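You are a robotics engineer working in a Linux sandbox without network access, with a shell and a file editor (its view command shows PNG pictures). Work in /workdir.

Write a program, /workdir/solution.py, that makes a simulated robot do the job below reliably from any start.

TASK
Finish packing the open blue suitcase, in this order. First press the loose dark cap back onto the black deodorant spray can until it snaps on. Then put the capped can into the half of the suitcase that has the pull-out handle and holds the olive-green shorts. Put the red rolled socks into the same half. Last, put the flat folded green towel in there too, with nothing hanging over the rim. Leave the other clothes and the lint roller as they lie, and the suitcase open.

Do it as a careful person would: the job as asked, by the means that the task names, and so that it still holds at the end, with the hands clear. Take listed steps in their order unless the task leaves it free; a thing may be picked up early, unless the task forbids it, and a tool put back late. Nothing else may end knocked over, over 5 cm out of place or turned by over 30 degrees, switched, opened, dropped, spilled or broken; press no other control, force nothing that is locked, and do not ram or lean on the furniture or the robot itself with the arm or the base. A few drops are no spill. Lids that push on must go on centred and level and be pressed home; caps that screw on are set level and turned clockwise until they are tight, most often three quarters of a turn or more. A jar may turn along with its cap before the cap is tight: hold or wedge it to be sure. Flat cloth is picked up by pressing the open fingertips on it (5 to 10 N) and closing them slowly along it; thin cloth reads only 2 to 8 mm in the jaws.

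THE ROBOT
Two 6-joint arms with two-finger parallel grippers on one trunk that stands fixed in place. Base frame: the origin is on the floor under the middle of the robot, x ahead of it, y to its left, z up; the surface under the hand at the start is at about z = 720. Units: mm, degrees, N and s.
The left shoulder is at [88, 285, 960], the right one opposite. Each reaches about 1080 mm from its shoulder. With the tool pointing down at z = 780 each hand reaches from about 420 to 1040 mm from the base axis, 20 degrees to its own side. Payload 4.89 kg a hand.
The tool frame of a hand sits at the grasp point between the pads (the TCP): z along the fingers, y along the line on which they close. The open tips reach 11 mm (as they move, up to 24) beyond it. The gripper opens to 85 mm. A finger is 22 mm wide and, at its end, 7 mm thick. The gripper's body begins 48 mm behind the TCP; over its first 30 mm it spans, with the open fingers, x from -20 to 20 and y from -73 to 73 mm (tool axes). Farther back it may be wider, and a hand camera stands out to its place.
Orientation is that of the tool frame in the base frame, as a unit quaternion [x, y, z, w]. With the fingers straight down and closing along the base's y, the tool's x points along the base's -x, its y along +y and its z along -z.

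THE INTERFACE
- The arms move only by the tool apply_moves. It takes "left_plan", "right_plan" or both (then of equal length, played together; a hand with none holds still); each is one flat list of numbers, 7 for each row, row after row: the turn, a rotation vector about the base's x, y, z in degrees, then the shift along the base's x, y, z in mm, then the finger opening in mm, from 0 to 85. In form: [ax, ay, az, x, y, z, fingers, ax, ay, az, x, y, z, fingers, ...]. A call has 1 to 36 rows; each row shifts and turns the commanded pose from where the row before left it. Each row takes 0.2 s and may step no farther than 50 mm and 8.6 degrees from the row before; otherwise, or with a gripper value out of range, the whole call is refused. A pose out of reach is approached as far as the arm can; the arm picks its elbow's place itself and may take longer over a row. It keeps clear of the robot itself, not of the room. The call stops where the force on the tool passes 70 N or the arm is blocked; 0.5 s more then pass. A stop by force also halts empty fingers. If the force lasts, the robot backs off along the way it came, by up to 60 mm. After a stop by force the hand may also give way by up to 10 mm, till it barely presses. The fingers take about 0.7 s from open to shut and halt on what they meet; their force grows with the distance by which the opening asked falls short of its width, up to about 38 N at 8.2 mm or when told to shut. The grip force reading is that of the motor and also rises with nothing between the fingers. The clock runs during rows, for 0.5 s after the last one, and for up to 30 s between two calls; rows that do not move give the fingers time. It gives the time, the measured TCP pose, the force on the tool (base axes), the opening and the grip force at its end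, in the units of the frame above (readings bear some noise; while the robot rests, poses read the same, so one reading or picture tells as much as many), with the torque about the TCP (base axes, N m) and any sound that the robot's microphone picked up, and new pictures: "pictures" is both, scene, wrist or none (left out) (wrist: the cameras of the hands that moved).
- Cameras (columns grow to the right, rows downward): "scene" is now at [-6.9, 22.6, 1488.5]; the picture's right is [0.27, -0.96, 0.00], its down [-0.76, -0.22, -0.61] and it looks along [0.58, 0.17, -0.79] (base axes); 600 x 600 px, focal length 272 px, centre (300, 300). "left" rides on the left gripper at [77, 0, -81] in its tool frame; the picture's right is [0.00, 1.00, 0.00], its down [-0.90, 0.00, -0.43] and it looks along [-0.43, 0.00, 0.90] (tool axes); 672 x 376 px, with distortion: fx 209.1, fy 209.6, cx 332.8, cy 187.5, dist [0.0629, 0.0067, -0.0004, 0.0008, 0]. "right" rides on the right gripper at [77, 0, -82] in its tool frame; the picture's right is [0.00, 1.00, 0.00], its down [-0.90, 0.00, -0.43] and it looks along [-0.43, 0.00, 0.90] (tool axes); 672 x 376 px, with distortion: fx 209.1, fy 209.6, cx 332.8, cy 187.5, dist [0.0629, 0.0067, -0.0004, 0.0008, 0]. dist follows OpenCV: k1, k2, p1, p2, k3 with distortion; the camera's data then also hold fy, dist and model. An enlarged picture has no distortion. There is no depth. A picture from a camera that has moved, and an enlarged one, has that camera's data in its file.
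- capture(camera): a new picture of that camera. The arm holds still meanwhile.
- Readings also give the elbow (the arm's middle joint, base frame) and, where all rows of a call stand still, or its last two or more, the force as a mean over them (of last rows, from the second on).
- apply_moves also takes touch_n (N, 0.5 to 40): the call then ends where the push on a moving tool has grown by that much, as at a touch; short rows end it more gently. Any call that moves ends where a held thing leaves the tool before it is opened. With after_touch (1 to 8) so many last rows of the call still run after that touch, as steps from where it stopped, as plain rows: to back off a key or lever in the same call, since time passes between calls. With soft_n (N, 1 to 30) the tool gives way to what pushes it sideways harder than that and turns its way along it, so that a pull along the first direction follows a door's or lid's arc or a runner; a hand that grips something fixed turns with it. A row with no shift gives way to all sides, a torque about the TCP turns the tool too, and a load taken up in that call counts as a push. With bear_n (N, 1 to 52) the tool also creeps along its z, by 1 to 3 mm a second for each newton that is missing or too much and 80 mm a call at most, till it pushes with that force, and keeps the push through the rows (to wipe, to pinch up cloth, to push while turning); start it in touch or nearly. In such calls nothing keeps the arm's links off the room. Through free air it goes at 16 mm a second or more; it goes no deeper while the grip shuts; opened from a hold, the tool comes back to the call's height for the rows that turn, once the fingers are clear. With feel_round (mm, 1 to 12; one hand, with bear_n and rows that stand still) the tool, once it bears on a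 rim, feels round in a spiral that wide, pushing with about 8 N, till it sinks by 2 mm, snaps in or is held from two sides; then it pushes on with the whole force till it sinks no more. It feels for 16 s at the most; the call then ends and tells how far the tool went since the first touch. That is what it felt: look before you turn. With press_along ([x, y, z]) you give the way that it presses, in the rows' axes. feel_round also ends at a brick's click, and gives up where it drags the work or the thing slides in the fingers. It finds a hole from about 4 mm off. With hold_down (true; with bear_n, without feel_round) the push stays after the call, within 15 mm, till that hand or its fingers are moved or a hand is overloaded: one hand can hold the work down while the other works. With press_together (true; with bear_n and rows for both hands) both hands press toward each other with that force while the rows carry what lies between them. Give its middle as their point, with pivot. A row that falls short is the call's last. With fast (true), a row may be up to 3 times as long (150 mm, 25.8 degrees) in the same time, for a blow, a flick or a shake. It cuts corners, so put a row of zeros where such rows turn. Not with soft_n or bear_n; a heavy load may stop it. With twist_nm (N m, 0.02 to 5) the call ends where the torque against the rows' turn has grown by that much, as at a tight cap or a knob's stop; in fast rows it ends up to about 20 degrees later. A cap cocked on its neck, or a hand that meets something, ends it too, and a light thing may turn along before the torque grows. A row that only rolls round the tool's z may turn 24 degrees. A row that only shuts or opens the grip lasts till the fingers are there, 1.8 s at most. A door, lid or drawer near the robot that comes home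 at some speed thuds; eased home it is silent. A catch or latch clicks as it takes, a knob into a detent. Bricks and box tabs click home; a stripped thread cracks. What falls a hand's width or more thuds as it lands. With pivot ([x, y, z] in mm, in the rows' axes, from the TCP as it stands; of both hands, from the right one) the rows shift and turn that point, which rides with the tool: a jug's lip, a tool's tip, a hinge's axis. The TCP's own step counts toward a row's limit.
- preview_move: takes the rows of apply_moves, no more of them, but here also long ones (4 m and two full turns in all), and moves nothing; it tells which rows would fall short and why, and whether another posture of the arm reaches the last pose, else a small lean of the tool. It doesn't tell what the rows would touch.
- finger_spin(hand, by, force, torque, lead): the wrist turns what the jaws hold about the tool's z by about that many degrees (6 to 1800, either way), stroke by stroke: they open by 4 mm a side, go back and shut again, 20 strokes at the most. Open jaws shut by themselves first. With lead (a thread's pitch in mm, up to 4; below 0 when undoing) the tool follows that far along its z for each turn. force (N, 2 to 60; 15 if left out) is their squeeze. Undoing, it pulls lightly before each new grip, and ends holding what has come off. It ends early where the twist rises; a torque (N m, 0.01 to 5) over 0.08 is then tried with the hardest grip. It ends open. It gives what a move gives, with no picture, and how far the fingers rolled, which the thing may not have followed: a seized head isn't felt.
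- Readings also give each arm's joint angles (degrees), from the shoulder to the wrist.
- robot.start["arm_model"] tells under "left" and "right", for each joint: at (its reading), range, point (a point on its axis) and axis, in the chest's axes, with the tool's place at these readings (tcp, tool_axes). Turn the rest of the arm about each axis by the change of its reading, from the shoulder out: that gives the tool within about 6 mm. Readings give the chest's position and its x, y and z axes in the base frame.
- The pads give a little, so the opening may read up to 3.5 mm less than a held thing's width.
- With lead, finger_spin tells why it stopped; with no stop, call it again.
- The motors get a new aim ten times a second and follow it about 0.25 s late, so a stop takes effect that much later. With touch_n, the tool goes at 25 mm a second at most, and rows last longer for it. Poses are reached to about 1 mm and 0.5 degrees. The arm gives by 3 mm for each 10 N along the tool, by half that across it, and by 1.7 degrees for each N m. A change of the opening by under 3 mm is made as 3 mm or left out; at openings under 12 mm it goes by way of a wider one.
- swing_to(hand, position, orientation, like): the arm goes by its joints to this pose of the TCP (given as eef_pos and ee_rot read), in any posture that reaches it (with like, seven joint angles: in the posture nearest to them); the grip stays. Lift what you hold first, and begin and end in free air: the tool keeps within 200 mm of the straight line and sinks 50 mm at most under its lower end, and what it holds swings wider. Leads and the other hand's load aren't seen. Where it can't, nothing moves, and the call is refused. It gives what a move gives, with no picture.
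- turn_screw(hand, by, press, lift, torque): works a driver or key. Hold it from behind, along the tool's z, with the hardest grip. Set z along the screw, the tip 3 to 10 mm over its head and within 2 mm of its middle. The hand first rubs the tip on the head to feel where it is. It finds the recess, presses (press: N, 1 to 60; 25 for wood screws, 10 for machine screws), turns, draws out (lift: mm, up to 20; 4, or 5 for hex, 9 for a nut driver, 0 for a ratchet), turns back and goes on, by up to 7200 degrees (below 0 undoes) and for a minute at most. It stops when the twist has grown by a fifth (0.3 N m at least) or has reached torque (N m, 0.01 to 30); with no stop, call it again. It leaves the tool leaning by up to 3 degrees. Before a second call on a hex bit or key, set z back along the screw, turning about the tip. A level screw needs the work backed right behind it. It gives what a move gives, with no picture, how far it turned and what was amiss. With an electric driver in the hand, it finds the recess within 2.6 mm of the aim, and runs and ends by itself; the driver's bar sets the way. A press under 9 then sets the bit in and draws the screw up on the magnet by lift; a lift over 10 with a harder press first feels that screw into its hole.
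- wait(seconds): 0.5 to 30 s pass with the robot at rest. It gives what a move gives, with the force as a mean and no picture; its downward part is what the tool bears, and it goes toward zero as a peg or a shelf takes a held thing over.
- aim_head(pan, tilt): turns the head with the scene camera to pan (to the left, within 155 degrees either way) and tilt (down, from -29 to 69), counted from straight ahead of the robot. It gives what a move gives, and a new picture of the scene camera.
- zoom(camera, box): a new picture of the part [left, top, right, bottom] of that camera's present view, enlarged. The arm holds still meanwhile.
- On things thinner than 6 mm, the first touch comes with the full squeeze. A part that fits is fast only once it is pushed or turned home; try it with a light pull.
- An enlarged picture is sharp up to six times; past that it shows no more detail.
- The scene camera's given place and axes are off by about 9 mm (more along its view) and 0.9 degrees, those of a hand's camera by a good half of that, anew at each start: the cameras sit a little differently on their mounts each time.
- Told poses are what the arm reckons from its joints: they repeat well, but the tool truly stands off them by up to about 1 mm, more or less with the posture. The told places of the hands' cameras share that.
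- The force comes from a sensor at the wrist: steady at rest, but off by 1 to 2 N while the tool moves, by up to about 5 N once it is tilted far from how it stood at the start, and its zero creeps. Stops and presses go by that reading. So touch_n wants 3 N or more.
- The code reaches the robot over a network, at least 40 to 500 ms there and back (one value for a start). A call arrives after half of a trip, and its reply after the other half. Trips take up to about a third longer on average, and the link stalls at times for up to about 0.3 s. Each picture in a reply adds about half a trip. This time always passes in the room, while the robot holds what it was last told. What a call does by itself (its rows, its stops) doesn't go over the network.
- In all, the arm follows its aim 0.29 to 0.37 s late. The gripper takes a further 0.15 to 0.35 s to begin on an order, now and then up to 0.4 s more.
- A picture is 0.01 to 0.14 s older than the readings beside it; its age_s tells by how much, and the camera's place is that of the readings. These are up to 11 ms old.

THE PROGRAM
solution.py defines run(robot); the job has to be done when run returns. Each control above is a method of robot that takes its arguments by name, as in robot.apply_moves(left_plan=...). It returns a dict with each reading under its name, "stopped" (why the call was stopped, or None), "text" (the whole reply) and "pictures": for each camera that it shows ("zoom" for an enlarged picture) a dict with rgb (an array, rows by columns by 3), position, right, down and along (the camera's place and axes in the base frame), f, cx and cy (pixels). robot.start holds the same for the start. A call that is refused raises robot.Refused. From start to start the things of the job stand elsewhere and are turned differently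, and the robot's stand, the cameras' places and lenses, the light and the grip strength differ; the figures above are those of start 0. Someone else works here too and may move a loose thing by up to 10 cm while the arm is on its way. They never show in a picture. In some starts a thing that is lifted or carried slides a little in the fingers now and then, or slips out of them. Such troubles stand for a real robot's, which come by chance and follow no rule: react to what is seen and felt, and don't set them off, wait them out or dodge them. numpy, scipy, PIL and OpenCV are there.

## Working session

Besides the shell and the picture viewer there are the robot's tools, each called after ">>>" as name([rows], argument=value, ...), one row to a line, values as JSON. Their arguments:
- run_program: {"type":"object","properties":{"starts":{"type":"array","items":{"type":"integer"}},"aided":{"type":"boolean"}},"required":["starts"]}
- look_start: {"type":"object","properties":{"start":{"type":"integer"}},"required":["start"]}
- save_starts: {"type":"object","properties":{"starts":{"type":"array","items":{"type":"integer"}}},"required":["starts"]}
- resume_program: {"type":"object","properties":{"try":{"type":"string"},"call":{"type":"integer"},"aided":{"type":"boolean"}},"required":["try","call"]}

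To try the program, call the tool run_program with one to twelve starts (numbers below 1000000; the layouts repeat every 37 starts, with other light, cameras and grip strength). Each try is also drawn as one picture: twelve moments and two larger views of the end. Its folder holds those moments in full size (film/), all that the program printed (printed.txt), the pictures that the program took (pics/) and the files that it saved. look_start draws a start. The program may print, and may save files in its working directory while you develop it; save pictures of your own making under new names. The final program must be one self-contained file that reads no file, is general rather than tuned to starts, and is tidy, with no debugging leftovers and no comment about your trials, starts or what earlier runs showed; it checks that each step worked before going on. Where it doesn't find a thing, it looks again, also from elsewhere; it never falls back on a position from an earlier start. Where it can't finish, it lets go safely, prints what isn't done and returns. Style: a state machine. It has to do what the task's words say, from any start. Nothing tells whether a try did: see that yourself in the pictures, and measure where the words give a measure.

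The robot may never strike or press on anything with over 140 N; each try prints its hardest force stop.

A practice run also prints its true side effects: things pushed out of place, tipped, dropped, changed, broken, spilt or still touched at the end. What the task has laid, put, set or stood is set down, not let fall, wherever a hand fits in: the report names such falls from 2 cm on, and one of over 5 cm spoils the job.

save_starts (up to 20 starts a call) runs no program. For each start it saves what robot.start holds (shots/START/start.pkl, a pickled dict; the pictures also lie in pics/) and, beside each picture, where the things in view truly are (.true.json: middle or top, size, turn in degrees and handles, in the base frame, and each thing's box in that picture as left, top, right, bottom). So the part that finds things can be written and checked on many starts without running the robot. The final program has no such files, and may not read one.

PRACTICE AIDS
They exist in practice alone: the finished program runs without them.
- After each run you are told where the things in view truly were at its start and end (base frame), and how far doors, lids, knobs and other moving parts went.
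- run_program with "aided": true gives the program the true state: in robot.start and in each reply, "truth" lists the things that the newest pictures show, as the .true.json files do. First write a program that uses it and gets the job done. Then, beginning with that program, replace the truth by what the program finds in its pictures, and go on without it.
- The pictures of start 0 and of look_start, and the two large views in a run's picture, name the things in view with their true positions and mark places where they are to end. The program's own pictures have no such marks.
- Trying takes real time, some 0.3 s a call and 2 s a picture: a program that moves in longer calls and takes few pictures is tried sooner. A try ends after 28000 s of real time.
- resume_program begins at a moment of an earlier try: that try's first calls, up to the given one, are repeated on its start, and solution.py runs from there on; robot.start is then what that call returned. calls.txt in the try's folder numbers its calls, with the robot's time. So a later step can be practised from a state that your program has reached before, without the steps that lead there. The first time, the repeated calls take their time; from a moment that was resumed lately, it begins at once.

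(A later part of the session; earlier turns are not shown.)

```bash
cd /workdir; cat src/a_head.py src/b_arm.py src/c_room.py
```

```text
"""Cap the deodorant can, then pack the can, the socks and the towel into the suitcase.

Lengths are in mm, angles in degrees, forces in N; places are in the robot's base frame.
"""
import math
import re
from collections import Counter
from dataclasses import dataclass, replace
from enum import Enum, auto

import cv2
import numpy as np
from scipy import ndimage, optimize
from scipy.spatial.transform import Rotation

# Sizes of the things of the job.
TABLE_Z = 720.0
RADIUS = 24.0                   # of the can and of its cap
CAP_HEIGHT = 43.0
BODY_HEIGHT = 124.0             # the cap's seat on the can
COLLAR_HEIGHT = 141.0           # the metal ring round the nozzle
COLLAR_RADIUS = 16.0
BARE_HEIGHT = 154.0
CAPPED_HEIGHT = BODY_HEIGHT + CAP_HEIGHT
SOCKS_RADIUS = 28.0
SOCKS_LENGTH = 76.0
TOWEL_SIZE = (300.0, 210.0)
TOWEL_THICKNESS = 9.0
HALF_SIZE = np.array([547.0, 395.0])    # one half of the suitcase, over its rim
HALF_GAP = 6.0
CORNER_RADIUS = 56.0
WALL = 10.5
WHEEL = (310.0, 145.0)          # along and across a half
RIM_Z = TABLE_Z + 120.0
LINING_Z = TABLE_Z + 26.0
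SHORTS_Z = LINING_Z + 40.0

# The robot's build.
SHOULDER_Z = 960.0
UPPER_ARM, FOREARM = 425.0, 392.0
WRIST_SIDE, WRIST_AHEAD, WRIST_TO_TCP = 134.0, 100.0, 242.0
OPEN = 85.0
TRAVEL_Z = TABLE_Z + 235.0      # above all that stands on the table

UP = np.array([0.0, 0.0, 1.0])


# ---------------------------------------------------------------- geometry

def unit(v):
    return np.asarray(v, float) / np.linalg.norm(v)


def heading(degrees):
    """Level unit vector with this azimuth."""
    return np.array([math.cos(math.radians(degrees)), math.sin(math.radians(degrees)), 0.0])


def azimuth(v):
    return math.degrees(math.atan2(v[1], v[0]))


def at_height(p, z):
    return np.array([p[0], p[1], z], float)


def apart(p, q):
    """Level distance between two places."""
    return math.hypot(p[0] - q[0], p[1] - q[1])


def turned(axis, degrees):
    return Rotation.from_rotvec(unit(axis) * degrees, degrees=True).as_matrix()


def tool_axes(camera_side, tilt=0.0):
    """Tool pointing down with its camera toward this azimuth, its tip then swung that way by tilt."""
    x = heading(camera_side)
    y = np.cross(-UP, x)
    return turned(y, tilt) @ np.column_stack([x, y, -UP])


def tip_reach(opening):
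    """How far the fingertips stand beyond the TCP."""
    return 24.0 - 13.0 * (opening / OPEN) ** 2


# ---------------------------------------------------------------- the arms

class Failed(Exception):
    """A step did not work out; the message says why."""


class Slipped(Failed):
    """What a hand held has left its fingers."""

    def __init__(self, name, place):
        super().__init__(f"the {name} slipped out of the fingers")
        self.name, self.place = name, place


class Arm:
    """One arm: its reach, its motions and its latest readings."""

    def __init__(self, link, name):
        self.link, self.name = link, name
        self.side = 1.0 if name == "left" else -1.0
        self.base = np.array([60.0, 420.0 * self.side, SHOULDER_Z])
        self.opening = OPEN
        self.holding = None
        self.rest = (np.array([430.0, 640.0 * self.side, 1100.0]), tool_axes(180.0))

    def reading(self, key):
        return self.link.readings[f"{self.name}_{key}"]

    @property
    def place(self):
        return np.array(self.reading("eef_pos"), float)

    @property
    def axes(self):
        return Rotation.from_quat(self.reading("ee_rot")).as_matrix()

    @property
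    def width(self):
        return float(self.reading("gripper_width"))

    def _wrist(self, place, pointing):
        """The wrist's centre, the arm plane's outward and sideways directions, and the wrist's axis."""
        centre = place - WRIST_TO_TCP * pointing
        distance = max(apart(centre, self.base), WRIST_SIDE)
        outward = heading(azimuth(centre - self.base) + self.side * math.degrees(math.asin(WRIST_SIDE / distance)))
        sideways = np.cross(UP, outward)
        return centre, outward, sideways, np.cross(pointing, sideways)

    def roll(self, place, axes):
        """The last joint's angle at a pose."""
        zero = -unit(self._wrist(place, axes[:, 2])[3])
        return math.degrees(math.atan2(np.cross(zero, axes[:, 0]) @ axes[:, 2], zero @ axes[:, 0]))

    def ease(self, place, axes):
        """How far a pose lies inside the arm's reach, roughly in mm; below 0 it lies outside."""
        centre, outward, _, axis = self._wrist(place, axes[:, 2])
        arm = centre - WRIST_AHEAD * unit(axis) - self.base
        stretch = math.hypot(arm @ outward, arm[2])
        return min(UPPER_ARM + FOREARM - 3.0 - stretch, stretch - 150.0, apart(centre, self.base) - 215.0,
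                   3.0 * (170.0 - abs(self.roll(place, axes))), 200.0 * (np.linalg.norm(axis) - 0.35))

    def shape(self, place, axes, opening):
        """Balls (centres, radii) that cover the hand, its camera and the wrist at a pose."""
        half, tip = opening / 2.0, tip_reach(opening)
        finger = [(x, half + 4.0, tip - z, 5.0) for x in (-6.0, 6.0) for z in (5.0, 17.0, 29.0)]
        finger += [(0.0, half + 11.0, tip - 42.0, 14.0), (0.0, 0.75 * half + 22.0, tip - 62.0, 20.0),
                   (0.0, 0.25 * half + 42.0, -76.0, 20.0), (0.0, 20.0, -70.0, 20.0)]
        balls = np.array([(x, s * y, z, r) for x, y, z, r in finger for s in (-1.0, 1.0)]
                         + [(0.0, 0.0, -112.0, 42.0), (0.0, 0.0, -160.0, 46.0), (0.0, 0.0, -WRIST_TO_TCP, 62.0),
                            (82.0, 0.0, -93.0, 26.0), (55.0, 0.0, -110.0, 14.0)])
        centre, _, sideways, axis = self._wrist(place, axes[:, 2])
        inner = centre - WRIST_AHEAD * unit(axis)
        joints = [inner, inner + self.side * 127.0 * sideways]
        return np.vstack([place + balls[:, :3] @ axes.T, joints]), np.append(balls[:, 3], [62.0, 62.0])

    def _between(self, start, end, share):
        """The pose part way between two others, the last joint turning within its range."""
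        (p0, a0), (p1, a1) = start, end
        place, pointing = p0 + share * (p1 - p0), unit(a0[:, 2] + share * (a1[:, 2] - a0[:, 2]))
        roll = (1.0 - share) * self.roll(p0, a0) + share * self.roll(p1, a1)
        x = turned(pointing, roll) @ -unit(self._wrist(place, pointing)[3])
        return place, np.column_stack([x, np.cross(pointing, x), pointing])

    def _leg(self, start, end, step):
        """Rows from one pose to another."""
        turn = Rotation.from_matrix(end[1] @ start[1].T).as_rotvec(degrees=True)
        if np.linalg.norm(turn) < 30.0 and abs(self.roll(*start) - self.roll(*end)) < 180.0:
            count = max(1, math.ceil(np.linalg.norm(end[0] - start[0]) / step), math.ceil(np.linalg.norm(turn) / 7.0))
            return [[*(turn / count), *((end[0] - start[0]) / count), self.opening]] * count
        count = max(4, math.ceil(np.linalg.norm(end[0] - start[0]) / step))
        while True:
            poses = [self._between(start, end, share) for share in np.linspace(0.0, 1.0, count + 1)]
            rows = [[*Rotation.from_matrix(b[1] @ a[1].T).as_rotvec(degrees=True), *(b[0] - a[0]), self.opening]
                    for a, b in zip(poses, poses[1:])]
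            if max(np.linalg.norm(row[:3]) for row in rows) <= 8.0:
                return rows
            count += 2

    def _play(self, rows, **options):
        """Runs rows, in as many calls as they need, and tells why they stopped early, if they did."""
        for first in range(0, len(rows), 36):
            plan = [float(v) for row in rows[first:first + 36] for v in row]
            stopped = self.link.call("apply_moves", **{f"{self.name}_plan": plan}, **options)["stopped"]
            if self.holding and ("left the tool" in (stopped or "") or self.width < self.holding[1]):
                name, self.holding = self.holding[0], None
                raise Slipped(name, self.place)
            if stopped:
                return stopped
        return None

    def _rows(self, poses, step):
        rows, last = [], (self.place, self.axes)
        for place, axes in poses:
            pose = (np.array(place, float), last[1] if axes is None else axes)
            rows += self._leg(last, pose, step)
            last = pose
        return rows

    def follow(self, poses, step=45.0):
        """Goes through poses (place, axes or None) in free air."""
        stopped = self._play(self._rows(poses, step))
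        if stopped and np.linalg.norm(self.place - poses[-1][0]) > 10.0:
            raise Failed(f"the {self.name} arm was stopped on its way ({stopped})")

    def go(self, place, axes=None, step=45.0):
        self.follow([(place, axes)], step)

    def settle(self, place, axes):
        """Goes to a pose and takes up what is left of the way."""
        self.go(place, axes, 25.0)
        if np.linalg.norm(self.place - place) > 1.2:
            self.go(place, axes, 25.0)

    def feel_to(self, place, force, step=5.0):
        """Moves slowly toward a place; tells whether it touched something first."""
        return self._play(self._rows([(place, None)], step), touch_n=force) is not None

    def bear(self, force, rows, openings=()):
        """Pushes along the tool with this force, standing still or while the fingers shut."""
        plan = [[0.0] * 6 + [self.opening]] * rows + [[0.0] * 6 + [width] for width in openings]
        self.opening = plan[-1][-1]
        self._play(plan, bear_n=force)

    def drag(self, shift, force):
        """Moves level while it pushes down with this force."""
        self._play(self._rows([(self.place + shift, None)], 4.0), bear_n=force)

    def fingers(self, opening):
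        """Opens or shuts the fingers and waits till they rest."""
        self.opening = float(opening)
        self._play([[0.0] * 6 + [self.opening]])
        if abs(self.width - opening) > 2.0 and self.reading("grasp_force") < 15.0:
            self.link.call("wait", seconds=0.8)

    def let_go(self, opening):
        self.holding = None
        self.fingers(opening)

    def travel(self, place, axes, height=TRAVEL_Z, step=45.0):
        """Goes to a pose by a way that keeps at least this high."""
        start, poses = self.place, []
        if apart(start, place) > 25.0 or Rotation.from_matrix(axes @ self.axes.T).magnitude() > 0.2:
            if start[2] < height - 5.0:
                poses.append((at_height(start, height), None))
            if place[2] < height - 5.0:
                poses.append((at_height(place, height), axes))
        self.follow(poses + [(place, axes)], step)

    def park(self):
        if np.linalg.norm(self.place - self.rest[0]) > 5.0:
            self.travel(*self.rest)


class Link:
    """Passes calls on to the robot, keeps its latest readings and sounds, and lets one arm work at a time."""

    def __init__(self, robot):
        self.robot = robot
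        self.readings = dict(robot.start)
        self.heard = []
        self.arms = Arm(self, "left"), Arm(self, "right")

    @property
    def snapped(self):
        """Whether the cap was heard to snap on, and not to pop off since."""
        return self.heard[-1:] == ["snap"]

    def use(self, arm):
        if arm is not self.arm:
            self.arm.park()
        self.arm = arm
        return arm

    def park(self):
        for arm in self.arms:
            arm.park()

    def call(self, control, **arguments):
        reply = getattr(self.robot, control)(**arguments)
        self.readings.update(reply)
        for line in reply["text"].splitlines():
            if line.startswith("heard"):
                self.heard += re.findall("snap|pop", line)
        return reply


# ---------------------------------------------------------------- the room

@dataclass
class Thing:
    """Where a loose thing lies."""
    centre: np.ndarray
    axis: np.ndarray            # toward the head of the can or the cap, else its long way
    shape: object = None
    sure: bool = True           # whether the picture left no doubt that it is the thing

    @property
    def upright(self):
        """Whether it stands on one of its ends."""
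        return abs(self.axis[2]) > 0.9

    @property
    def top(self):
        return self.centre + (self.shape.length / 2.0 if self.upright else self.shape.radius) * UP

    def shifted(self, shift):
        return replace(self, centre=self.centre + shift)

    def spine(self):
        """Places along its axis, from foot to head."""
        half = max(self.shape.length / 2.0 - self.shape.radius, 0.0)
        return self.centre + np.linspace(-half, half, 5)[:, None] * self.axis

    def posts(self):
        """Upright posts (x, y, radius, top) that cover it."""
        if self.upright:
            foot = self.centre[2] - self.shape.length / 2.0
            return [(*self.centre[:2], radius, foot + height + 4.0) for height, radius in self.shape.profile[1:]]
        return [(x, y, self.shape.radius + 3.0, z + self.shape.radius) for x, y, z in self.spine()]


@dataclass
class Cloth(Thing):
    """Where a cloth lies, and the places that it covers."""
    places: np.ndarray = None
    flat: bool = False


@dataclass
class Half:
    """One half of the open suitcase."""
    centre: np.ndarray
    yaw: float                  # of its long side, pointing away from the robot
    hinge: float = -1.0         # the side on which the other half lies: +1 left, -1 right
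    shorts: tuple = (0.0, 0.0)  # the lowest and the highest (along, across) that the shorts cover

    def point(self, along, across, z=RIM_Z):
        return at_height(self.centre + along * heading(self.yaw) + across * heading(self.yaw + 90.0), z)

    def local(self, points):
        offset = np.asarray(points, float)[..., :2] - self.centre[:2]
        return offset @ np.column_stack([heading(self.yaw)[:2], heading(self.yaw + 90.0)[:2]])

    def other(self):
        return Half(self.point(0.0, self.hinge * (HALF_SIZE[1] + HALF_GAP), 0.0), self.yaw, -self.hinge)

    def rim(self, inset=0.0):
        """Points along the rim, so far within its outer edge, and its direction at each."""
        (a, b), shares = HALF_SIZE / 2.0 - CORNER_RADIUS, np.linspace(-1.0, 1.0, 10)
        marks = [(a, share * b, 0.0) for share in shares] + [(share * a, b, 90.0) for share in shares]
        marks += [(a, b, 30.0), (a, b, 60.0), (-a, b, 120.0), (-a, b, 150.0)]
        marks += [(-along, -across, angle + 180.0) for along, across, angle in marks]
        points = [self.point(x, y) + (CORNER_RADIUS - inset) * heading(self.yaw + angle) for x, y, angle in marks]
        return np.array(points), np.array([heading(self.yaw + angle + 90.0) for _, _, angle in marks])

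    def outside(self, points):
        """Level distance of points from the rim's outer edge, below 0 within it."""
        q = np.abs(self.local(points)) - (HALF_SIZE / 2.0 - CORNER_RADIUS)
        return np.linalg.norm(np.maximum(q, 0.0), axis=-1) + np.minimum(q.max(axis=-1), 0.0) - CORNER_RADIUS

    def beside(self, points):
        """Level distance of points from the whole suitcase, below 0 within it."""
        return np.minimum(self.outside(points), self.other().outside(points))

    def holds(self, points, margin=0.0):
        return bool(np.all(self.outside(points) < -WALL - margin))

    def wheels(self):
        """Where the wheels may be, at either end."""
        return [half.point(end * WHEEL[0], side * WHEEL[1])
                for half in (self, self.other()) for end in (-1.0, 1.0) for side in (-1.0, 1.0)]

    def floor(self, points):
        """The height of what lies under points: the table, the lining or the shorts."""
        local = self.local(points)
        on_shorts = np.all((local > self.shorts[0]) & (local < self.shorts[1]), axis=-1)
        return np.where(on_shorts, SHORTS_Z, np.where(self.beside(points) < 0.0, LINING_Z, TABLE_Z))

    def _obstacles(self, points, posts):
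        """The level distance of each point from the walls, the side handle and each upright post; and their tops."""
        along, across = self.local(points).T
        handle = np.maximum(np.abs(along) - 105.0, np.abs(across + self.hinge * (HALF_SIZE[1] / 2.0 + 12.0)) - 16.0)
        walls = np.abs(self.beside(points) + WALL / 2.0) - WALL / 2.0
        posts = np.reshape(posts, (-1, 4))
        to_posts = np.linalg.norm(points[:, None, :2] - posts[:, :2], axis=2) - posts[:, 2]
        return np.column_stack([walls, handle, to_posts]), np.array([RIM_Z, RIM_Z, *posts[:, 3]])

    def level_gap(self, points, posts):
        return self._obstacles(points, posts)[0].min(axis=1)

    def clearance(self, balls, posts):
        """The least gap between balls and the floor or any obstacle."""
        centres, radii = balls
        level, tops = self._obstacles(centres, posts)
        above = centres[:, 2:] - tops
        gaps = np.where(level > 0.0, np.hypot(level, np.maximum(above, 0.0)), np.maximum(level, above)).min(axis=1)
        over_floor = centres[:, 2] - self.floor(centres) + np.where(radii > 15.0, -10.0, 8.0)
        return float((np.minimum(gaps, over_floor) - radii).min())
```

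```bash
cd /workdir; cat src/d_picture.py src/e_eyes.py
```

```text
# ---------------------------------------------------------------- pictures

class Picture:
    """An undistorted picture together with the pose of its camera."""

    def __init__(self, data, error=np.zeros(6)):
        self.rgb = np.asarray(data["rgb"], np.float32)
        self.smooth = cv2.GaussianBlur(self.rgb, (0, 0), 1.8)
        self.white = np.percentile(self.smooth, 99.5) + 1.0
        self.told = np.array(data["position"], float), np.array([data["right"], data["down"], data["along"]], float)
        self.focal = float(data["f"])
        self.middle = np.array([data["cx"], data["cy"]], float) - 0.5
        self._edges = {}
        self.correct(error)

    def correct(self, error):
        """Sets the camera's pose off the told one by a shift and a turn about its own axes."""
        position, frame = self.told
        self.position = position + error[:3] @ frame
        self.frame = Rotation.from_rotvec(error[3:], degrees=True).as_matrix().T @ frame

    def pixels(self, points):
        seen = (points - self.position) @ self.frame.T
        return self.middle + self.focal * seen[..., :2] / np.maximum(seen[..., 2:], 1.0)

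    def scale(self, point):
        """Pixels for each mm at a place."""
        return self.focal / max((point - self.position) @ self.frame[2], 50.0)

    def shows(self, points):
        pixels = self.pixels(points)
        return np.all((pixels >= 0.0) & (pixels <= np.array(self.rgb.shape[1::-1]) - 1.0), axis=-1)

    @staticmethod
    def sample(image, pixels):
        """The image's values at any array of pixels; zero beyond its border."""
        flat = pixels.reshape(-1, 2).astype(np.float32)
        grid = np.pad(flat, ((0, -len(flat) % 1024), (0, 0))).reshape(-1, 1024, 2)
        values = cv2.remap(image, grid, None, cv2.INTER_LINEAR)
        return values.reshape(-1, *image.shape[2:])[:len(flat)].reshape(*pixels.shape[:-1], *image.shape[2:])

    def tints(self, points):
        """How much redder and how much bluer than green the picture is at places, as logarithms."""
        logs = np.log(self.sample(self.smooth, self.pixels(points)) + 4.0)
        return logs[..., 0] - logs[..., 1], logs[..., 2] - logs[..., 1]

    def paleness(self, points):
        """How near to white the picture is at places, from 0 to 1."""
        return self.sample(self.smooth, self.pixels(points)).min(axis=-1) / self.white

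    def edges(self, blur, crisp):
        """Edge directions as doubled-angle vectors: up to 1 long on a clear edge, or (crisp) growing with contrast."""
        key = (round(max(blur, 0.8), 1), crisp)
        if key not in self._edges:
            smooth = cv2.GaussianBlur(np.sqrt(self.rgb + 6.0), (0, 0), key[0])
            du, dv = (cv2.Sobel(smooth, cv2.CV_32F, *order) for order in ((1, 0), (0, 1)))
            uu, vv, uv = (du * du).sum(axis=2), (dv * dv).sum(axis=2), (du * dv).sum(axis=2)
            power = uu + vv + 6.0 * np.percentile(uu + vv, 35) + (0.6 / key[0]) ** 2
            self._edges[key] = np.dstack([uu - vv, 2.0 * uv]) / (power ** (0.7 if crisp else 1.0))[..., None]
        return self._edges[key]

    def agreement(self, outline, blur, crisp=False):
        """How well outlines (points, their directions, their weights) lie on the picture's edges."""
        points, directions, weights = outline
        pixels = self.pixels(points)
        run = self.pixels(points + directions) - pixels
        du, dv = run[..., 0], run[..., 1]
        edge = self.sample(self.edges(blur, crisp), pixels)
        along = (edge[..., 0] * (dv * dv - du * du) - edge[..., 1] * 2.0 * du * dv) / (du * du + dv * dv + 1e-9)
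        return (along * weights).sum(axis=-1) / weights.sum(axis=-1)

    def contrast(self, inner, outer):
        """How much lighter sets of places are than others, from -1 to 1; blue counts as dark."""
        light, dark = (self.sample(self.smooth, self.pixels(points))[..., 0].mean(axis=-1) for points in (inner, outer))
        return (light - dark) / (light + dark + 10.0)


def grid(centre, reach, step):
    """Places on a level square grid round a centre."""
    steps = np.arange(-math.ceil(reach / step), math.ceil(reach / step) + 1) * step
    return centre + np.stack(np.broadcast_arrays(steps[:, None], steps[None, :], 0.0), axis=-1)


@dataclass(frozen=True)
class Shape:
    """A turned solid: corners (height, radius) of its profile from foot to head, and how much each ring counts."""
    profile: tuple
    ring_weights: tuple
    side_weight: float
    look: object = None         # scores its skin when it lies

    @property
    def length(self):
        return self.profile[-1][0]

    @property
    def radius(self):
        return self.profile[0][1]

    def outline(self, centres, axis, eye, count=24):
        """The edges that an eye sees of the solid at each of these centres."""
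        centres = np.asarray(centres, float)[..., None, :]
        corners = np.array([(0.0, 0.0), *self.profile, (self.length, 0.0)]) - (self.length / 2.0, 0.0)
        faces = np.diff(corners, axis=0)
        first = unit(np.cross(axis, (0.6, 0.48, 0.64)))
        angles = np.linspace(0.0, 2.0 * math.pi, count, endpoint=False)[:, None]
        spokes = np.cos(angles) * first + np.sin(angles) * np.cross(axis, first)
        parts = []
        for (height, radius), before, after, weight in zip(corners[1:], faces, faces[1:], self.ring_weights):
            if weight:
                points = centres + height * axis + radius * spokes
                facing = [((eye - points) * (rise * spokes - widening * axis)).sum(axis=-1) > 0.0
                          for rise, widening in (before, after)]
                parts.append((points, np.cross(axis, spokes), weight * (facing[0] | facing[1])))
        toward = eye - centres - ((eye - centres) @ axis)[..., None] * axis
        distance = np.maximum(np.linalg.norm(toward, axis=-1, keepdims=True), 1e-3)
        near = np.minimum(RADIUS / distance, 1.0)
        straight = max(height for height, radius in self.profile if radius >= RADIUS - 1.0)
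        heights = np.linspace(0.05, 0.95, count // 2)[:, None] * straight + corners[1][0]
        for side in (-1.0, 1.0):
            spoke = (near * toward + side * np.sqrt(1.0 - near ** 2) * np.cross(axis, toward)) / distance
            slant = np.clip(2.0 * (distance - RADIUS) / np.linalg.norm(eye - centres, axis=-1, keepdims=True), 0.0, 1.0)
            parts.append((centres + heights * axis + RADIUS * spoke, axis, self.side_weight * slant[..., 0]))
        return (np.concatenate([points for points, _, _ in parts], axis=-2),
                np.concatenate([np.broadcast_to(way, points.shape[-2:]) for points, way, _ in parts]),
                np.concatenate([np.broadcast_to(weight, points.shape[:-1]) for points, _, weight in parts], axis=-1))

    def score(self, picture, centres, axis, blur, count=48, crisp=False):
        """How well the solid at each of these centres fits a picture: by its edges, and by its skin if it lies."""
        def skin(heights, asides):
            side = np.cross(axis, eye - centres[..., None, :])
            side /= np.linalg.norm(side, axis=-1, keepdims=True)
            along, aside = (marks.reshape(-1, 1) for marks in np.meshgrid(heights, asides))
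            front = centres[..., None, :] + 0.7 * RADIUS * np.cross(side, axis)
            return front + (along - self.length / 2.0) * axis + aside * side

        eye, centres = picture.position, np.asarray(centres, float)
        blur *= picture.scale(centres.reshape(-1, 3).mean(axis=0))
        score = picture.agreement(self.outline(centres, axis, eye, count), blur, crisp)
        return score + self.look(picture, skin, axis, blur) if abs(axis[2]) < 0.5 else score


def labelled(picture, skin, axis, blur):
    """The can's label is lighter than the can above it and than what lies beside it."""
    label = skin((15, 35, 55, 75, 95), (-15, 0, 15))
    darker = skin((112, 132, 152), (-16, 16)), skin((25, 55, 85), (-32, 32))
    lack = np.min([picture.contrast(label, places) for places in darker], axis=0) - 0.25
    return np.minimum(lack, 0.15 * lack)


def glossy(picture, skin, axis, blur):
    """The cap is dark grey, and shaded in streaks along its axis."""
    places = skin((8, 21, 34), (-16, -8, 0, 8, 16))
    colour = np.clip(np.hypot(*picture.tints(places)) - 0.25, 0.0, 0.6).mean(axis=-1)
    pallor = np.maximum(np.percentile(picture.paleness(places), 30.0, axis=-1) - 0.2, 0.0)
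    return 0.25 * picture.agreement((places, axis, np.ones(15)), blur) - 0.05 - colour - 3.0 * pallor


BARE_CAN = Shape(((0.0, RADIUS), (BODY_HEIGHT, RADIUS), (137.0, COLLAR_RADIUS), (COLLAR_HEIGHT, COLLAR_RADIUS),
                  (COLLAR_HEIGHT, 13.0), (COLLAR_HEIGHT, 8.0), (BARE_HEIGHT, 8.0)),
                 (0.7, 0.7, 0, 1, 0.7, 0, 1), 1.5, labelled)
CAN_TOP = Shape(BARE_CAN.profile, (0, 0, 0, 1, 0.7, 0, 1), 0.0)
CAPPED_CAN = Shape(((0.0, RADIUS), (BODY_HEIGHT - 1.0, RADIUS), (CAPPED_HEIGHT - 5.0, RADIUS - 1.0),
                    (CAPPED_HEIGHT, 0.0)), (0.8, 0.5, 1, 0), 1.5, labelled)
CAP = Shape(((0.0, RADIUS), (CAP_HEIGHT - 3.0, RADIUS - 0.5), (CAP_HEIGHT - 1.0, RADIUS - 1.5), (CAP_HEIGHT, 0.0)),
            (1, 0, 1, 0), 1.4, glossy)
SOCKS = Shape(((0.0, SOCKS_RADIUS), (SOCKS_LENGTH, SOCKS_RADIUS)), (1, 1), 1.0)


def fit(picture, thing):
    """How well a thing fits a picture, up to 1."""
    return float(thing.shape.score(picture, thing.centre, thing.axis, 0.8))


def polish(picture, thing, reach, senses=(1.0,)):
    """Shifts a guess till it fits a picture best; one that lies is also turned, and slid along in these senses."""
    def choose(places, axes, blur):
        scores = np.array([shape.score(picture, places, way, blur, crisp=thing.upright) for way in axes])
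        way, place = np.unravel_index(scores.argmax(), scores.shape)
        return places[place], axes[way]

    centre, axis, shape = thing.centre, thing.axis, thing.shape
    for step in (reach / 3.0, reach / 9.0, reach / 27.0):
        turns = [0] if thing.upright else range(-3, 4)
        axes = [turned(UP, turn * step * 160.0 / shape.length) @ axis for turn in turns]
        centre, axis = choose(grid(centre, 3.0 * step, step).reshape(-1, 3), axes, max(0.6 * step, 0.5))
        if not thing.upright:
            slides = np.linspace(-0.4, 0.4, 101)[:, None] * shape.length * axis
            centre, axis = choose(centre + slides, [sense * axis for sense in senses], 0.8)
    return Thing(centre, axis, shape)


def matches(picture, half, shape, centre, reach, lying=False, count=6):
    """The best matches of a shape that stands or lies on the floor within reach of a place."""
    step = 5.0 if lying else 3.0
    axes = [heading(angle) for angle in range(0, 360, 12)] if lying else [UP]
    places = grid(centre, reach, step)
    places[..., 2] = half.floor(places) + (RADIUS if lying else shape.length / 2.0)
    inside = picture.shows(places) & (np.linalg.norm((places - centre)[..., :2], axis=-1) <= reach + step)
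    if not inside.any():
        return []
    scores = np.full((len(axes), *inside.shape), -2.0)
    for layer, axis in zip(scores, axes):
        layer[inside] = np.concatenate([shape.score(picture, part, axis, 0.5 * step, 16)
                                        for part in np.array_split(places[inside], 1 + inside.sum() // 4000)])
    tops = np.argwhere((scores == ndimage.maximum_filter(scores, size=(3, 7, 7))) & inside)
    tops = tops[np.argsort(-scores[tuple(tops.T)])[:count]]
    found = [polish(picture, Thing(places[row, column], axes[way], shape), 1.3 * step, (1.0, -1.0))
             for way, row, column in tops]
    return sorted(found, key=lambda thing: -fit(picture, thing))


def fit_suitcase(picture, half, reach, turn):
    """Moves a half within reach, and turns it within turn, till both halves' rims sit best; gives (score, half)."""
    def agreement(places, yaw, blur, crisp):
        model = Half(np.zeros(3), yaw, half.hinge)
        points, directions = np.concatenate([model.rim(), model.rim(WALL), model.other().rim()], axis=1)
        outline = places + points, directions, np.repeat([1.0, 0.8, 0.4], len(points) // 3)
        return picture.agreement(outline, blur * picture.scale(half.point(0.0, 0.0)), crisp)

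    step = min(reach / 16.0, 12.0)
    while step > 0.6:
        places = grid(half.centre, reach, step).reshape(-1, 1, 3)
        yaws = half.yaw + grid(np.zeros(3), turn, step / 4.0)[0, :, 1]
        scores = np.array([agreement(places, yaw, 0.5 * step, step < 6.0) for yaw in yaws])
        yaw, place = np.unravel_index(scores.argmax(), scores.shape)
        half = replace(half, centre=places[place, 0], yaw=float(yaws[yaw]))
        reach, turn, step = 1.6 * step, 0.3 * step, 0.3 * step
    return float(agreement(half.centre, half.yaw, 1.5, False)), half


COLOURS = {
    "red": lambda red, blue: (red > 0.35) & (blue > -0.4) & (red - blue > 0.3),
    "green": lambda red, blue: (red + blue < -0.28) & (red < 0.0) & (blue < 0.0),
    "olive": lambda red, blue: (np.abs(red) < 0.13) & (blue < -0.11),
    "blue": lambda red, blue: (red < -0.2) & (blue > 0.35),
}
PATCH_STEP = 2.0


def patch(picture, colour, centre, reach):
    """The places, level with centre and within reach of it, that the largest patch of a colour covers."""
    places = grid(centre, reach, PATCH_STEP)
    mask = ndimage.binary_closing(COLOURS[colour](*picture.tints(places)) & picture.shows(places))
    labels, count = ndimage.label(ndimage.binary_opening(mask, iterations=3))
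    return places[labels == 1 + np.bincount(labels.ravel(), minlength=2)[1:].argmax()]


def shows_table(picture, thing):
    """Whether the blue of the table is seen where a thing's top would hide it; its sides may mirror that blue."""
    places = thing.top + np.linspace(-0.42, 0.42, 9)[:, None] * thing.shape.length * at_height(thing.axis, 0.0)
    return COLOURS["blue"](*picture.tints(places)).sum() >= 2


def clutter(picture, half, thing):
    """Posts on whatever is pale close round a thing that lies on the table."""
    places = grid(at_height(thing.centre, TABLE_Z + 20.0), 120.0, 3.0)
    gaps = np.linalg.norm((places[..., None, :] - thing.spine())[..., :2], axis=-1).min(axis=-1) - thing.shape.radius
    pale = ndimage.binary_opening((picture.paleness(places) > 0.4) & (gaps > 5.0) & (gaps < 50.0)
                                  & (half.beside(places) > 20.0), iterations=2)
    return [(x, y, 3.0, TABLE_Z + 28.0) for x, y, _ in places[::2, ::2][pale[::2, ::2]]]


def area(places):
    return len(places) * PATCH_STEP ** 2


# ---------------------------------------------------------------- the cameras

class Camera:
    """A camera that takes enlarged pictures of places, corrected for how it truly sits."""

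    def __init__(self, link, name):
        self.link, self.name = link, name
        self.plain = Picture(link.readings["pictures"][name])
        self.error = np.zeros(6)

    def _zoom(self, place, reach):
        size = np.array(self.plain.rgb.shape[1::-1])
        half = max(self.plain.scale(place) * reach, size[1] / 12.0)
        middle = np.clip(self.plain.pixels(place), 10.0, size - 10.0)
        box = np.concatenate([np.maximum(middle - half, 0), np.minimum(middle + half, size)])
        reply = self.link.call("zoom", camera=self.name, box=[int(round(v)) for v in box])
        return Picture(reply["pictures"]["zoom"], self.error)


class HeadCamera(Camera):
    def picture(self, place, reach):
        """A picture of all within reach of a place; the head turns to it if need be."""
        way = place - self.plain.position
        if not self.plain.shows(grid(place, reach, reach)).all() and unit(way) @ self.plain.frame[2] < 0.97:
            tilt = math.degrees(math.atan2(-way[2], math.hypot(way[0], way[1])))
            reply = self.link.call("aim_head", pan=azimuth(way), tilt=min(tilt, 68.0))
            self.plain = Picture(reply["pictures"]["scene"])
        return self._zoom(place, reach)

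    def learn(self, seen, true):
        """Shifts the camera's pose so that what was seen at one place would be seen at its true one."""
        self.error[:3] += self.plain.frame @ at_height(true - seen, 0.0)


class HandCamera(Camera):
    def __init__(self, link, arm):
        super().__init__(link, arm.name)
        self.arm = arm
        self.mount = (self.plain.position - arm.place) @ arm.axes, self.plain.frame @ arm.axes

    def picture(self, place, reach):
        self.plain.position = self.arm.place + self.arm.axes @ self.mount[0]
        self.plain.frame = self.mount[1] @ self.arm.axes.T
        return self._zoom(place, reach)

    def pose_over(self, place, height, side, back=0.0, aside=0.0):
        """The tool's pose that puts the camera so high over a place, and so far back and aside from it."""
        axes = tool_axes(side)
        return place + height * UP + axes @ (np.array([back, aside, 0.0]) - self.mount[0]), axes

    def calibrate(self, half, can):
        """Finds how the camera truly sits from five looks at the bare can's top; gives the can's place."""
        def poses(side):
            top = at_height(can, TABLE_Z + COLLAR_HEIGHT)
            return [self.pose_over(top, height, side + turn, back, aside) for height, turn, back, aside in (
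                (230, -90, 0, 0), (165, 0, 120, 0), (165, 0, 40, 100), (165, 0, 40, -100), (160, 90, 0, 0))]

        side = max(range(0, 360, 15), key=lambda side: min(self.link.use(self.arm).ease(*pose) for pose in poses(side)))
        pictures, tops = [], []
        for index in range(5):
            self.arm.travel(*poses(side)[index], height=TABLE_Z + 205.0)
            pictures.append(self.picture(at_height(can, TABLE_Z + COLLAR_HEIGHT), 55.0 if index else 90.0))
            tops.append(best(pictures[-1], matches(pictures[-1], half, CAN_TOP, can, 30.0 if index else 70.0), 0.3))
            if not tops[-1]:
                raise Failed("the can's top was not seen where the can had stood")
            can = tops[0].centre

        def misfit(guess, pixels):
            top, misses = at_height(guess[6:], TABLE_Z + COLLAR_HEIGHT), []
            for picture, pixel in zip(pictures, pixels):
                picture.correct(guess[:6])
                misses.append((picture.pixels(top) - pixel) / picture.scale(top))
            return np.concatenate([*misses, 0.4 * guess[:6] / (4.0, 4.0, 6.0, 0.5, 0.5, 0.5)])

        for _ in range(2):
            pixels = [picture.pixels(at_height(top.centre, TABLE_Z + COLLAR_HEIGHT))
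                      for picture, top in zip(pictures, tops)]
            solution = optimize.least_squares(misfit, np.concatenate([np.zeros(6), can[:2]]), args=(pixels,))
            can = at_height(solution.x[6:], can[2])
            tops = [polish(picture, Thing(can, UP, CAN_TOP), 4.0) for picture in pictures]
        if max(apart(top.centre, can) for top in tops) > 2.0 or np.median(list(map(fit, pictures, tops))) < 0.5:
            raise Failed("the looks at the can's top do not agree")
        self.error = solution.x[:6]
        return can


def best(picture, things, least):
    """The thing whose outline fits best, if it fits at least so well."""
    winner = max(things, key=lambda thing: fit(picture, thing), default=None)
    return winner if winner and fit(picture, winner) >= least else None


class Eyes:
    """Finds the suitcase and the loose things, and remembers where they were last seen."""

    TABLE_VIEWS = [np.array([520.0, y, TABLE_Z + 50.0]) for y in (50.0, 550.0, -450.0)]
    SWEEP = [np.array([x, y, TABLE_Z + 30.0]) for x in (330.0, 590.0, 850.0) for y in np.arange(-680.0, 800.0, 240.0)]

    def __init__(self, link):
        self.link = link
        self.head = HeadCamera(link, "scene")
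        self.hands = {arm: HandCamera(link, arm) for arm in link.arms}
        self.half = None
        self.seen = {}
        self.clutter = []               # round the thing that was spotted last

    # What one picture shows.

    def _solid(self, picture, place, reach, standing, lying, possible=lambda thing: True):
        """The best match of a shape that stands or, unless that is a sure one, lies; each is (shapes, sure fit)."""
        found = []
        for (shapes, _), lies in ((standing, False), (lying, True)):
            found += [thing for shape in shapes for thing in matches(picture, self.half, shape, place, reach, lies)
                      if possible(thing) and not shows_table(picture, thing)]
            thing = best(picture, found, 0.5)
            if thing and fit(picture, thing) > (standing if thing.upright else lying)[1]:
                return thing
        return thing and replace(thing, sure=False)

    def _can(self, picture, place, reach):
        shapes = BARE_CAN, CAPPED_CAN
        return self._solid(picture, place, reach, (shapes, 0.62), (shapes[self.link.snapped:], 0.55))

    def _cap(self, picture, place, reach):
        def possible(cap):
            """The can's top and the suitcase's wheels look much like the cap."""
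            sight = cap.centre + np.linspace(0.0, 0.6, 40)[:, None, None] * (picture.position - cap.centre)
            return (np.linalg.norm(sight - self.seen["can"].spine(), axis=-1).min() > RADIUS + 12.0
                    and min(apart(cap.centre, wheel) for wheel in self.half.wheels()) > 55.0)

        return self._solid(picture, place, reach, ([CAP], 0.68), ([CAP], 0.6), possible)

    def _socks(self, picture, place, reach):
        places = patch(picture, "red", at_height(place, self.half.floor(place) + SOCKS_RADIUS), reach + 50.0)
        if not 0.3 < area(places) / (2.0 * SOCKS_RADIUS * SOCKS_LENGTH) < 2.0:
            return None
        long_way = np.linalg.eigh(np.cov(places[:, :2].T))[1][:, 1]
        return Thing(places.mean(axis=0), heading(azimuth(long_way)), SOCKS)

    def _towel(self, picture, place, reach):
        places = patch(picture, "green", at_height(place, TABLE_Z + TOWEL_THICKNESS), reach + 200.0)
        if area(places) < 0.15 * np.prod(TOWEL_SIZE):
            return None
        centre, size, angle = cv2.minAreaRect(places[:, :2].astype(np.float32))
        centre = at_height(centre, places[0, 2])
        flat = (np.abs(np.sort(size) - np.sort(TOWEL_SIZE)).max() < 30.0 and area(places) > 0.85 * np.prod(size)
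                and self.half.beside(places).min() > 0.0)
        return Cloth(centre, heading(angle + 90.0 * (size[1] > size[0])), places=places, flat=flat)

    def spot(self, name, camera, place, reach):
        """Takes a picture and gives the thing that it shows within reach of a place, or None."""
        picture = camera.picture(place, reach + {"towel": 150.0, "can": 50.0}.get(name, 25.0))
        thing = getattr(self, f"_{name}")(picture, place, reach)
        lies = thing and name in ("can", "cap") and not thing.upright
        self.clutter = clutter(picture, self.half, thing) if lies else []
        return thing

    # Looking round.

    def over(self, place, height=330.0, sides=range(0, 360, 15), back=30.0):
        """Brings a hand's camera over a place, the left one where it reaches; gives that camera."""
        options = []
        for arm, camera in self.hands.items():
            for side in sides:
                for extra in (0.0, 120.0, 260.0):
                    pose = camera.pose_over(at_height(place, TABLE_Z), height, side, back + extra)
                    turn = abs(arm.roll(*pose) - arm.roll(arm.place, arm.axes))
                    merit = 5.0 * min(arm.ease(*pose), 15.0) + 40.0 * arm.side - 0.4 * extra - 0.05 * turn
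                    inland = self.half.local(pose[0])[0] if arm.holding else 0.0
                    options.append((merit + 0.2 * inland, camera, pose))
        _, camera, pose = max(options, key=lambda option: option[0])
        arm = self.link.use(camera.arm)
        arm.opening = arm.opening if arm.holding else OPEN
        arm.travel(*pose)
        return camera

    def _looks(self, name):
        """Cameras, places and reaches to try in turn for a thing, nearest to where it was last seen first."""
        last = self.seen.get(name) or (self.seen["can"] if name == "cap" else None)
        near = last.centre if last else self.half.point(0.0, -self.half.hinge * 300.0)
        if last:
            yield self.over(near, 430.0 if name == "towel" else 330.0), near, 140.0
        views = [(self.head, place, 380.0) for place in self.TABLE_VIEWS]
        views += [(camera, at_height(arm.rest[0], TABLE_Z), 220.0) for arm, camera in self.hands.items()]
        for view in sorted(views, key=lambda view: apart(view[1], near)):
            self.link.park()
            yield view
        for place in sorted(self.SWEEP, key=lambda place: apart(place, near)):
            yield self.over(place, 370.0, back=90.0), place, 180.0

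    def _remember(self, name, thing):
        """Notes where a thing is; pictures do not tell the cap's two ends apart, so they keep their sense."""
        if name == "cap" and name in self.seen and thing.axis @ self.seen[name].axis < -0.7:
            thing.axis = -thing.axis
        self.seen[name] = thing
        return thing

    def lose(self, name, place):
        """Notes that a thing has come down somewhere under a place."""
        self.seen[name] = replace(self.seen[name], centre=at_height(place, self.half.floor(place) + RADIUS))

    def find(self, name):
        """Searches for a thing till a hand's camera has seen it from straight above."""
        for camera, place, reach in self._looks(name):
            thing = self.spot(name, camera, place, reach)
            for _ in range(3):
                if thing is None:
                    break
                if thing.sure and camera is not self.head and apart(thing.centre, place) < 35.0:
                    return self._remember(name, thing)
                place = thing.centre
                camera = self.over(place, 430.0 if name == "towel" else 330.0)
                thing = self.spot(name, camera, place, 70.0)
        raise Failed(f"the {name} was not found")

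    def check(self, name, reach=60.0):
        """Looks at a thing again from where the working hand is; gives how far it is from where it was seen."""
        old, camera = self.seen[name], self.hands[self.link.arm]
        if name in ("can", "cap"):
            picture = camera.picture(old.centre, reach + 0.3 * old.shape.length)
            if old.upright:
                new = best(picture, matches(picture, self.half, old.shape, old.centre, reach), 0.35)
            else:
                new = best(picture, [polish(picture, old, 9.0)], 0.35)
        else:
            new = self.spot(name, camera, old.centre, reach)
        if new is None:
            raise Failed(f"the {name} is no longer where it was seen")
        return apart(old.centre, self._remember(name, new).centre)

    def find_suitcase(self):
        """Finds the half that holds the shorts, roughly, with the head's camera."""
        self.link.park()
        for place in self.TABLE_VIEWS:
            picture = self.head.picture(place, 600.0)
            for turn in (12.0, 90.0):
                score, half = fit_suitcase(picture, Half(at_height(place, 0.0), 0.0), 360.0, turn)
                shorts, half = max(((area(self._shorts(picture, part)), part) for part in (half, half.other())),
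                                   key=lambda pair: pair[0])
                if score > 0.4 and shorts > 8000.0:
                    self.half = half
                    return
        raise Failed("the suitcase with the shorts was not found")

    @staticmethod
    def _shorts(picture, half):
        places = patch(picture, "olive", half.point(0.0, 0.0, SHORTS_Z), HALF_SIZE[1] / 2.0 + 50.0)
        return places[half.outside(places) < -WALL]

    def overview(self):
        """Looks into the half from above and measures its rim anew; gives the picture."""
        half, free = self.half, -self.half.hinge
        camera = self.over(half.point(0.0, 0.0), 480.0, [half.yaw + 90.0 * free], 150.0)
        picture = camera.picture(half.point(0.0, 20.0 * free), 420.0)
        score, half = fit_suitcase(picture, half, 40.0, 3.0)
        if score < 0.35:
            raise Failed("the suitcase's rim was not seen where it had been")
        self.half = half
        return picture

    def survey(self):
        """Finds the suitcase and the can, and learns how the cameras sit."""
        self.find_suitcase()
        rough = self.half
        can = self.find("can")
        if can.upright and can.shape is BARE_CAN:
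            can.centre = self.hands[self.link.arm].calibrate(self.half, can.centre)
        shorts = self._shorts(self.overview(), self.half)
        if not len(shorts):
            raise Failed("the shorts were not seen in the suitcase")
        self.half.shorts = tuple(np.percentile(self.half.local(shorts), (2.0, 98.0), axis=0))
        self.head.learn(rough.centre, self.half.centre)

    def free_places(self, near):
        """Places on the bare table with room round them, the nearest first."""
        self.link.park()
        places = grid(at_height(self.TABLE_VIEWS[0] + (50.0, 200.0, 0.0), TABLE_Z), 400.0, 4.0)
        picture = self.head.picture(places.mean(axis=(0, 1)), 450.0)
        bare = ndimage.binary_closing(COLOURS["blue"](*picture.tints(places)), iterations=3)
        room = 4.0 * ndimage.distance_transform_edt(bare & (self.half.beside(places) > 10.0))
        return sorted(places[::4, ::4][room[::4, ::4] > 52.0], key=lambda place: apart(place, near))[:25]
```

```bash
cd /workdir; cat src/f_plan.py
```

```text
# ---------------------------------------------------------------- planning a grasp

@dataclass(frozen=True)
class Grip:
    """How the fingers hold a round thing."""
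    opening: float              # before and after
    slant: float = 0.0          # the tool's tilt when the thing stands on its foot
    rise: float = 0.0           # of the TCP along the thing's axis, from its middle
    short: float = 0.0          # how far the TCP stays short of that axis

    def poses(self, thing):
        """The tool's poses that hold a thing so, each with its roll round the thing's axis."""
        if thing.upright:
            options = [(side, 0.0) for side in range(0, 360, 10 if self.slant else 5)]
        else:
            options = [(azimuth(thing.axis) + flip, roll) for flip in (0.0, 180.0) for roll in (0, 15, -15, 30, -30)]
        for side, roll in options:
            lean = math.degrees(math.atan2(thing.axis @ heading(side), thing.axis[2]))
            tilt = (self.slant - lean + 180.0) % 360.0 - 180.0
            if abs(tilt) <= 70.0:
                axes = turned(thing.axis, roll) @ tool_axes(side, tilt)
                yield thing.centre + self.rise * thing.axis - self.short * axes[:, 2], axes, roll


@dataclass
class Move:
    """A plan to take a thing from where it is to a goal."""
    arm: Arm
    grip: Grip
    grasp: tuple                # the tool's poses
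    release: tuple = None
    goal: Thing = None
    room: float = 0.0           # round the hand at the grasp, in mm


def approach(place, axes, distance=60.0):
    """The place from which the hand closes in on a pose: behind and above it, between the planes of the pads."""
    return place - distance * axes[:, 2] + 0.6 * distance * (UP - axes[2, 1] * axes[:, 1])


class Planner:
    """Chooses the arm, the grip and the poses that leave the hand most room."""

    AMPLE = 10.0

    def __init__(self, arms, half, posts):
        self.arms, self.half, self.posts = arms, half, posts

    def pose(self, arm, grip, thing, roll_before):
        """The best pose for a grip on a thing, as (merit, room, pose); the less the last joint turns, the better."""
        options = [(-1e3, -1e3, None)]
        for place, axes, roll in grip.poses(thing):
            above = at_height(approach(place, axes), max(TRAVEL_Z, place[2] + 60.0))
            ease = min(arm.ease(place, axes), arm.ease(above, axes))
            if ease > 0.0:
                room = self.half.clearance(arm.shape(place, axes, grip.opening), self.posts)
                margin = min(room, ease / 2.0)
                merit = min(margin, self.AMPLE) + 0.01 * min(margin - 40.0, 0.0) - 0.1 * abs(roll)
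                options.append((merit - 0.002 * abs(arm.roll(place, axes) - roll_before), room, (place, axes)))
        return max(options, key=lambda option: option[0])

    def move(self, thing, grips, goals):
        """The best way to take a thing to one of the goals; it favours the left arm and earlier grips and goals."""
        top, chosen = -200.0, None
        for arm in self.arms:
            for rank, grip in enumerate(grips):
                merit, room, grasp = self.pose(arm, grip, thing, arm.roll(arm.place, arm.axes))
                merit -= 0.8 * rank + 5.0 * (1.0 - arm.side)
                for goal in goals:
                    bound = merit - 0.04 * apart(goal.centre, goals[0].centre)
                    if bound + self.AMPLE > top:
                        goal_merit, _, release = self.pose(arm, grip, goal, arm.roll(*grasp))
                        if bound + goal_merit > top:
                            top, chosen = bound + goal_merit, Move(arm, grip, grasp, release, goal, room)
        if chosen is None:
            raise Failed("no hand can reach it")
        return chosen

    def room_round(self, thing):
        """The level gap between a thing and the walls or posts."""
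        places = thing.spine()
        return float(self.half.level_gap(places, self.posts).min()) - thing.shape.radius

    def beds(self, shape, along, across, slack=0.0):
        """Free places for a thing to lie across the half with slack at its foot, nearest to the wished one first."""
        half, wish, beds = self.half, self.half.point(along, across, LINING_Z + shape.radius), []
        for place in sorted(grid(wish, 300.0, 15.0).reshape(-1, 3), key=lambda place: apart(place, wish)):
            for way in (90.0, -90.0):
                bed = Thing(place, heading(half.yaw + way), shape)
                if (len(beds) < 180 and half.holds(place) and np.all(half.floor(bed.spine()) == LINING_Z)
                        and min(self.room_round(bed), self.room_round(bed.shifted(-slack * bed.axis))) > 9.0):
                    beds.append(bed)
        return beds
```

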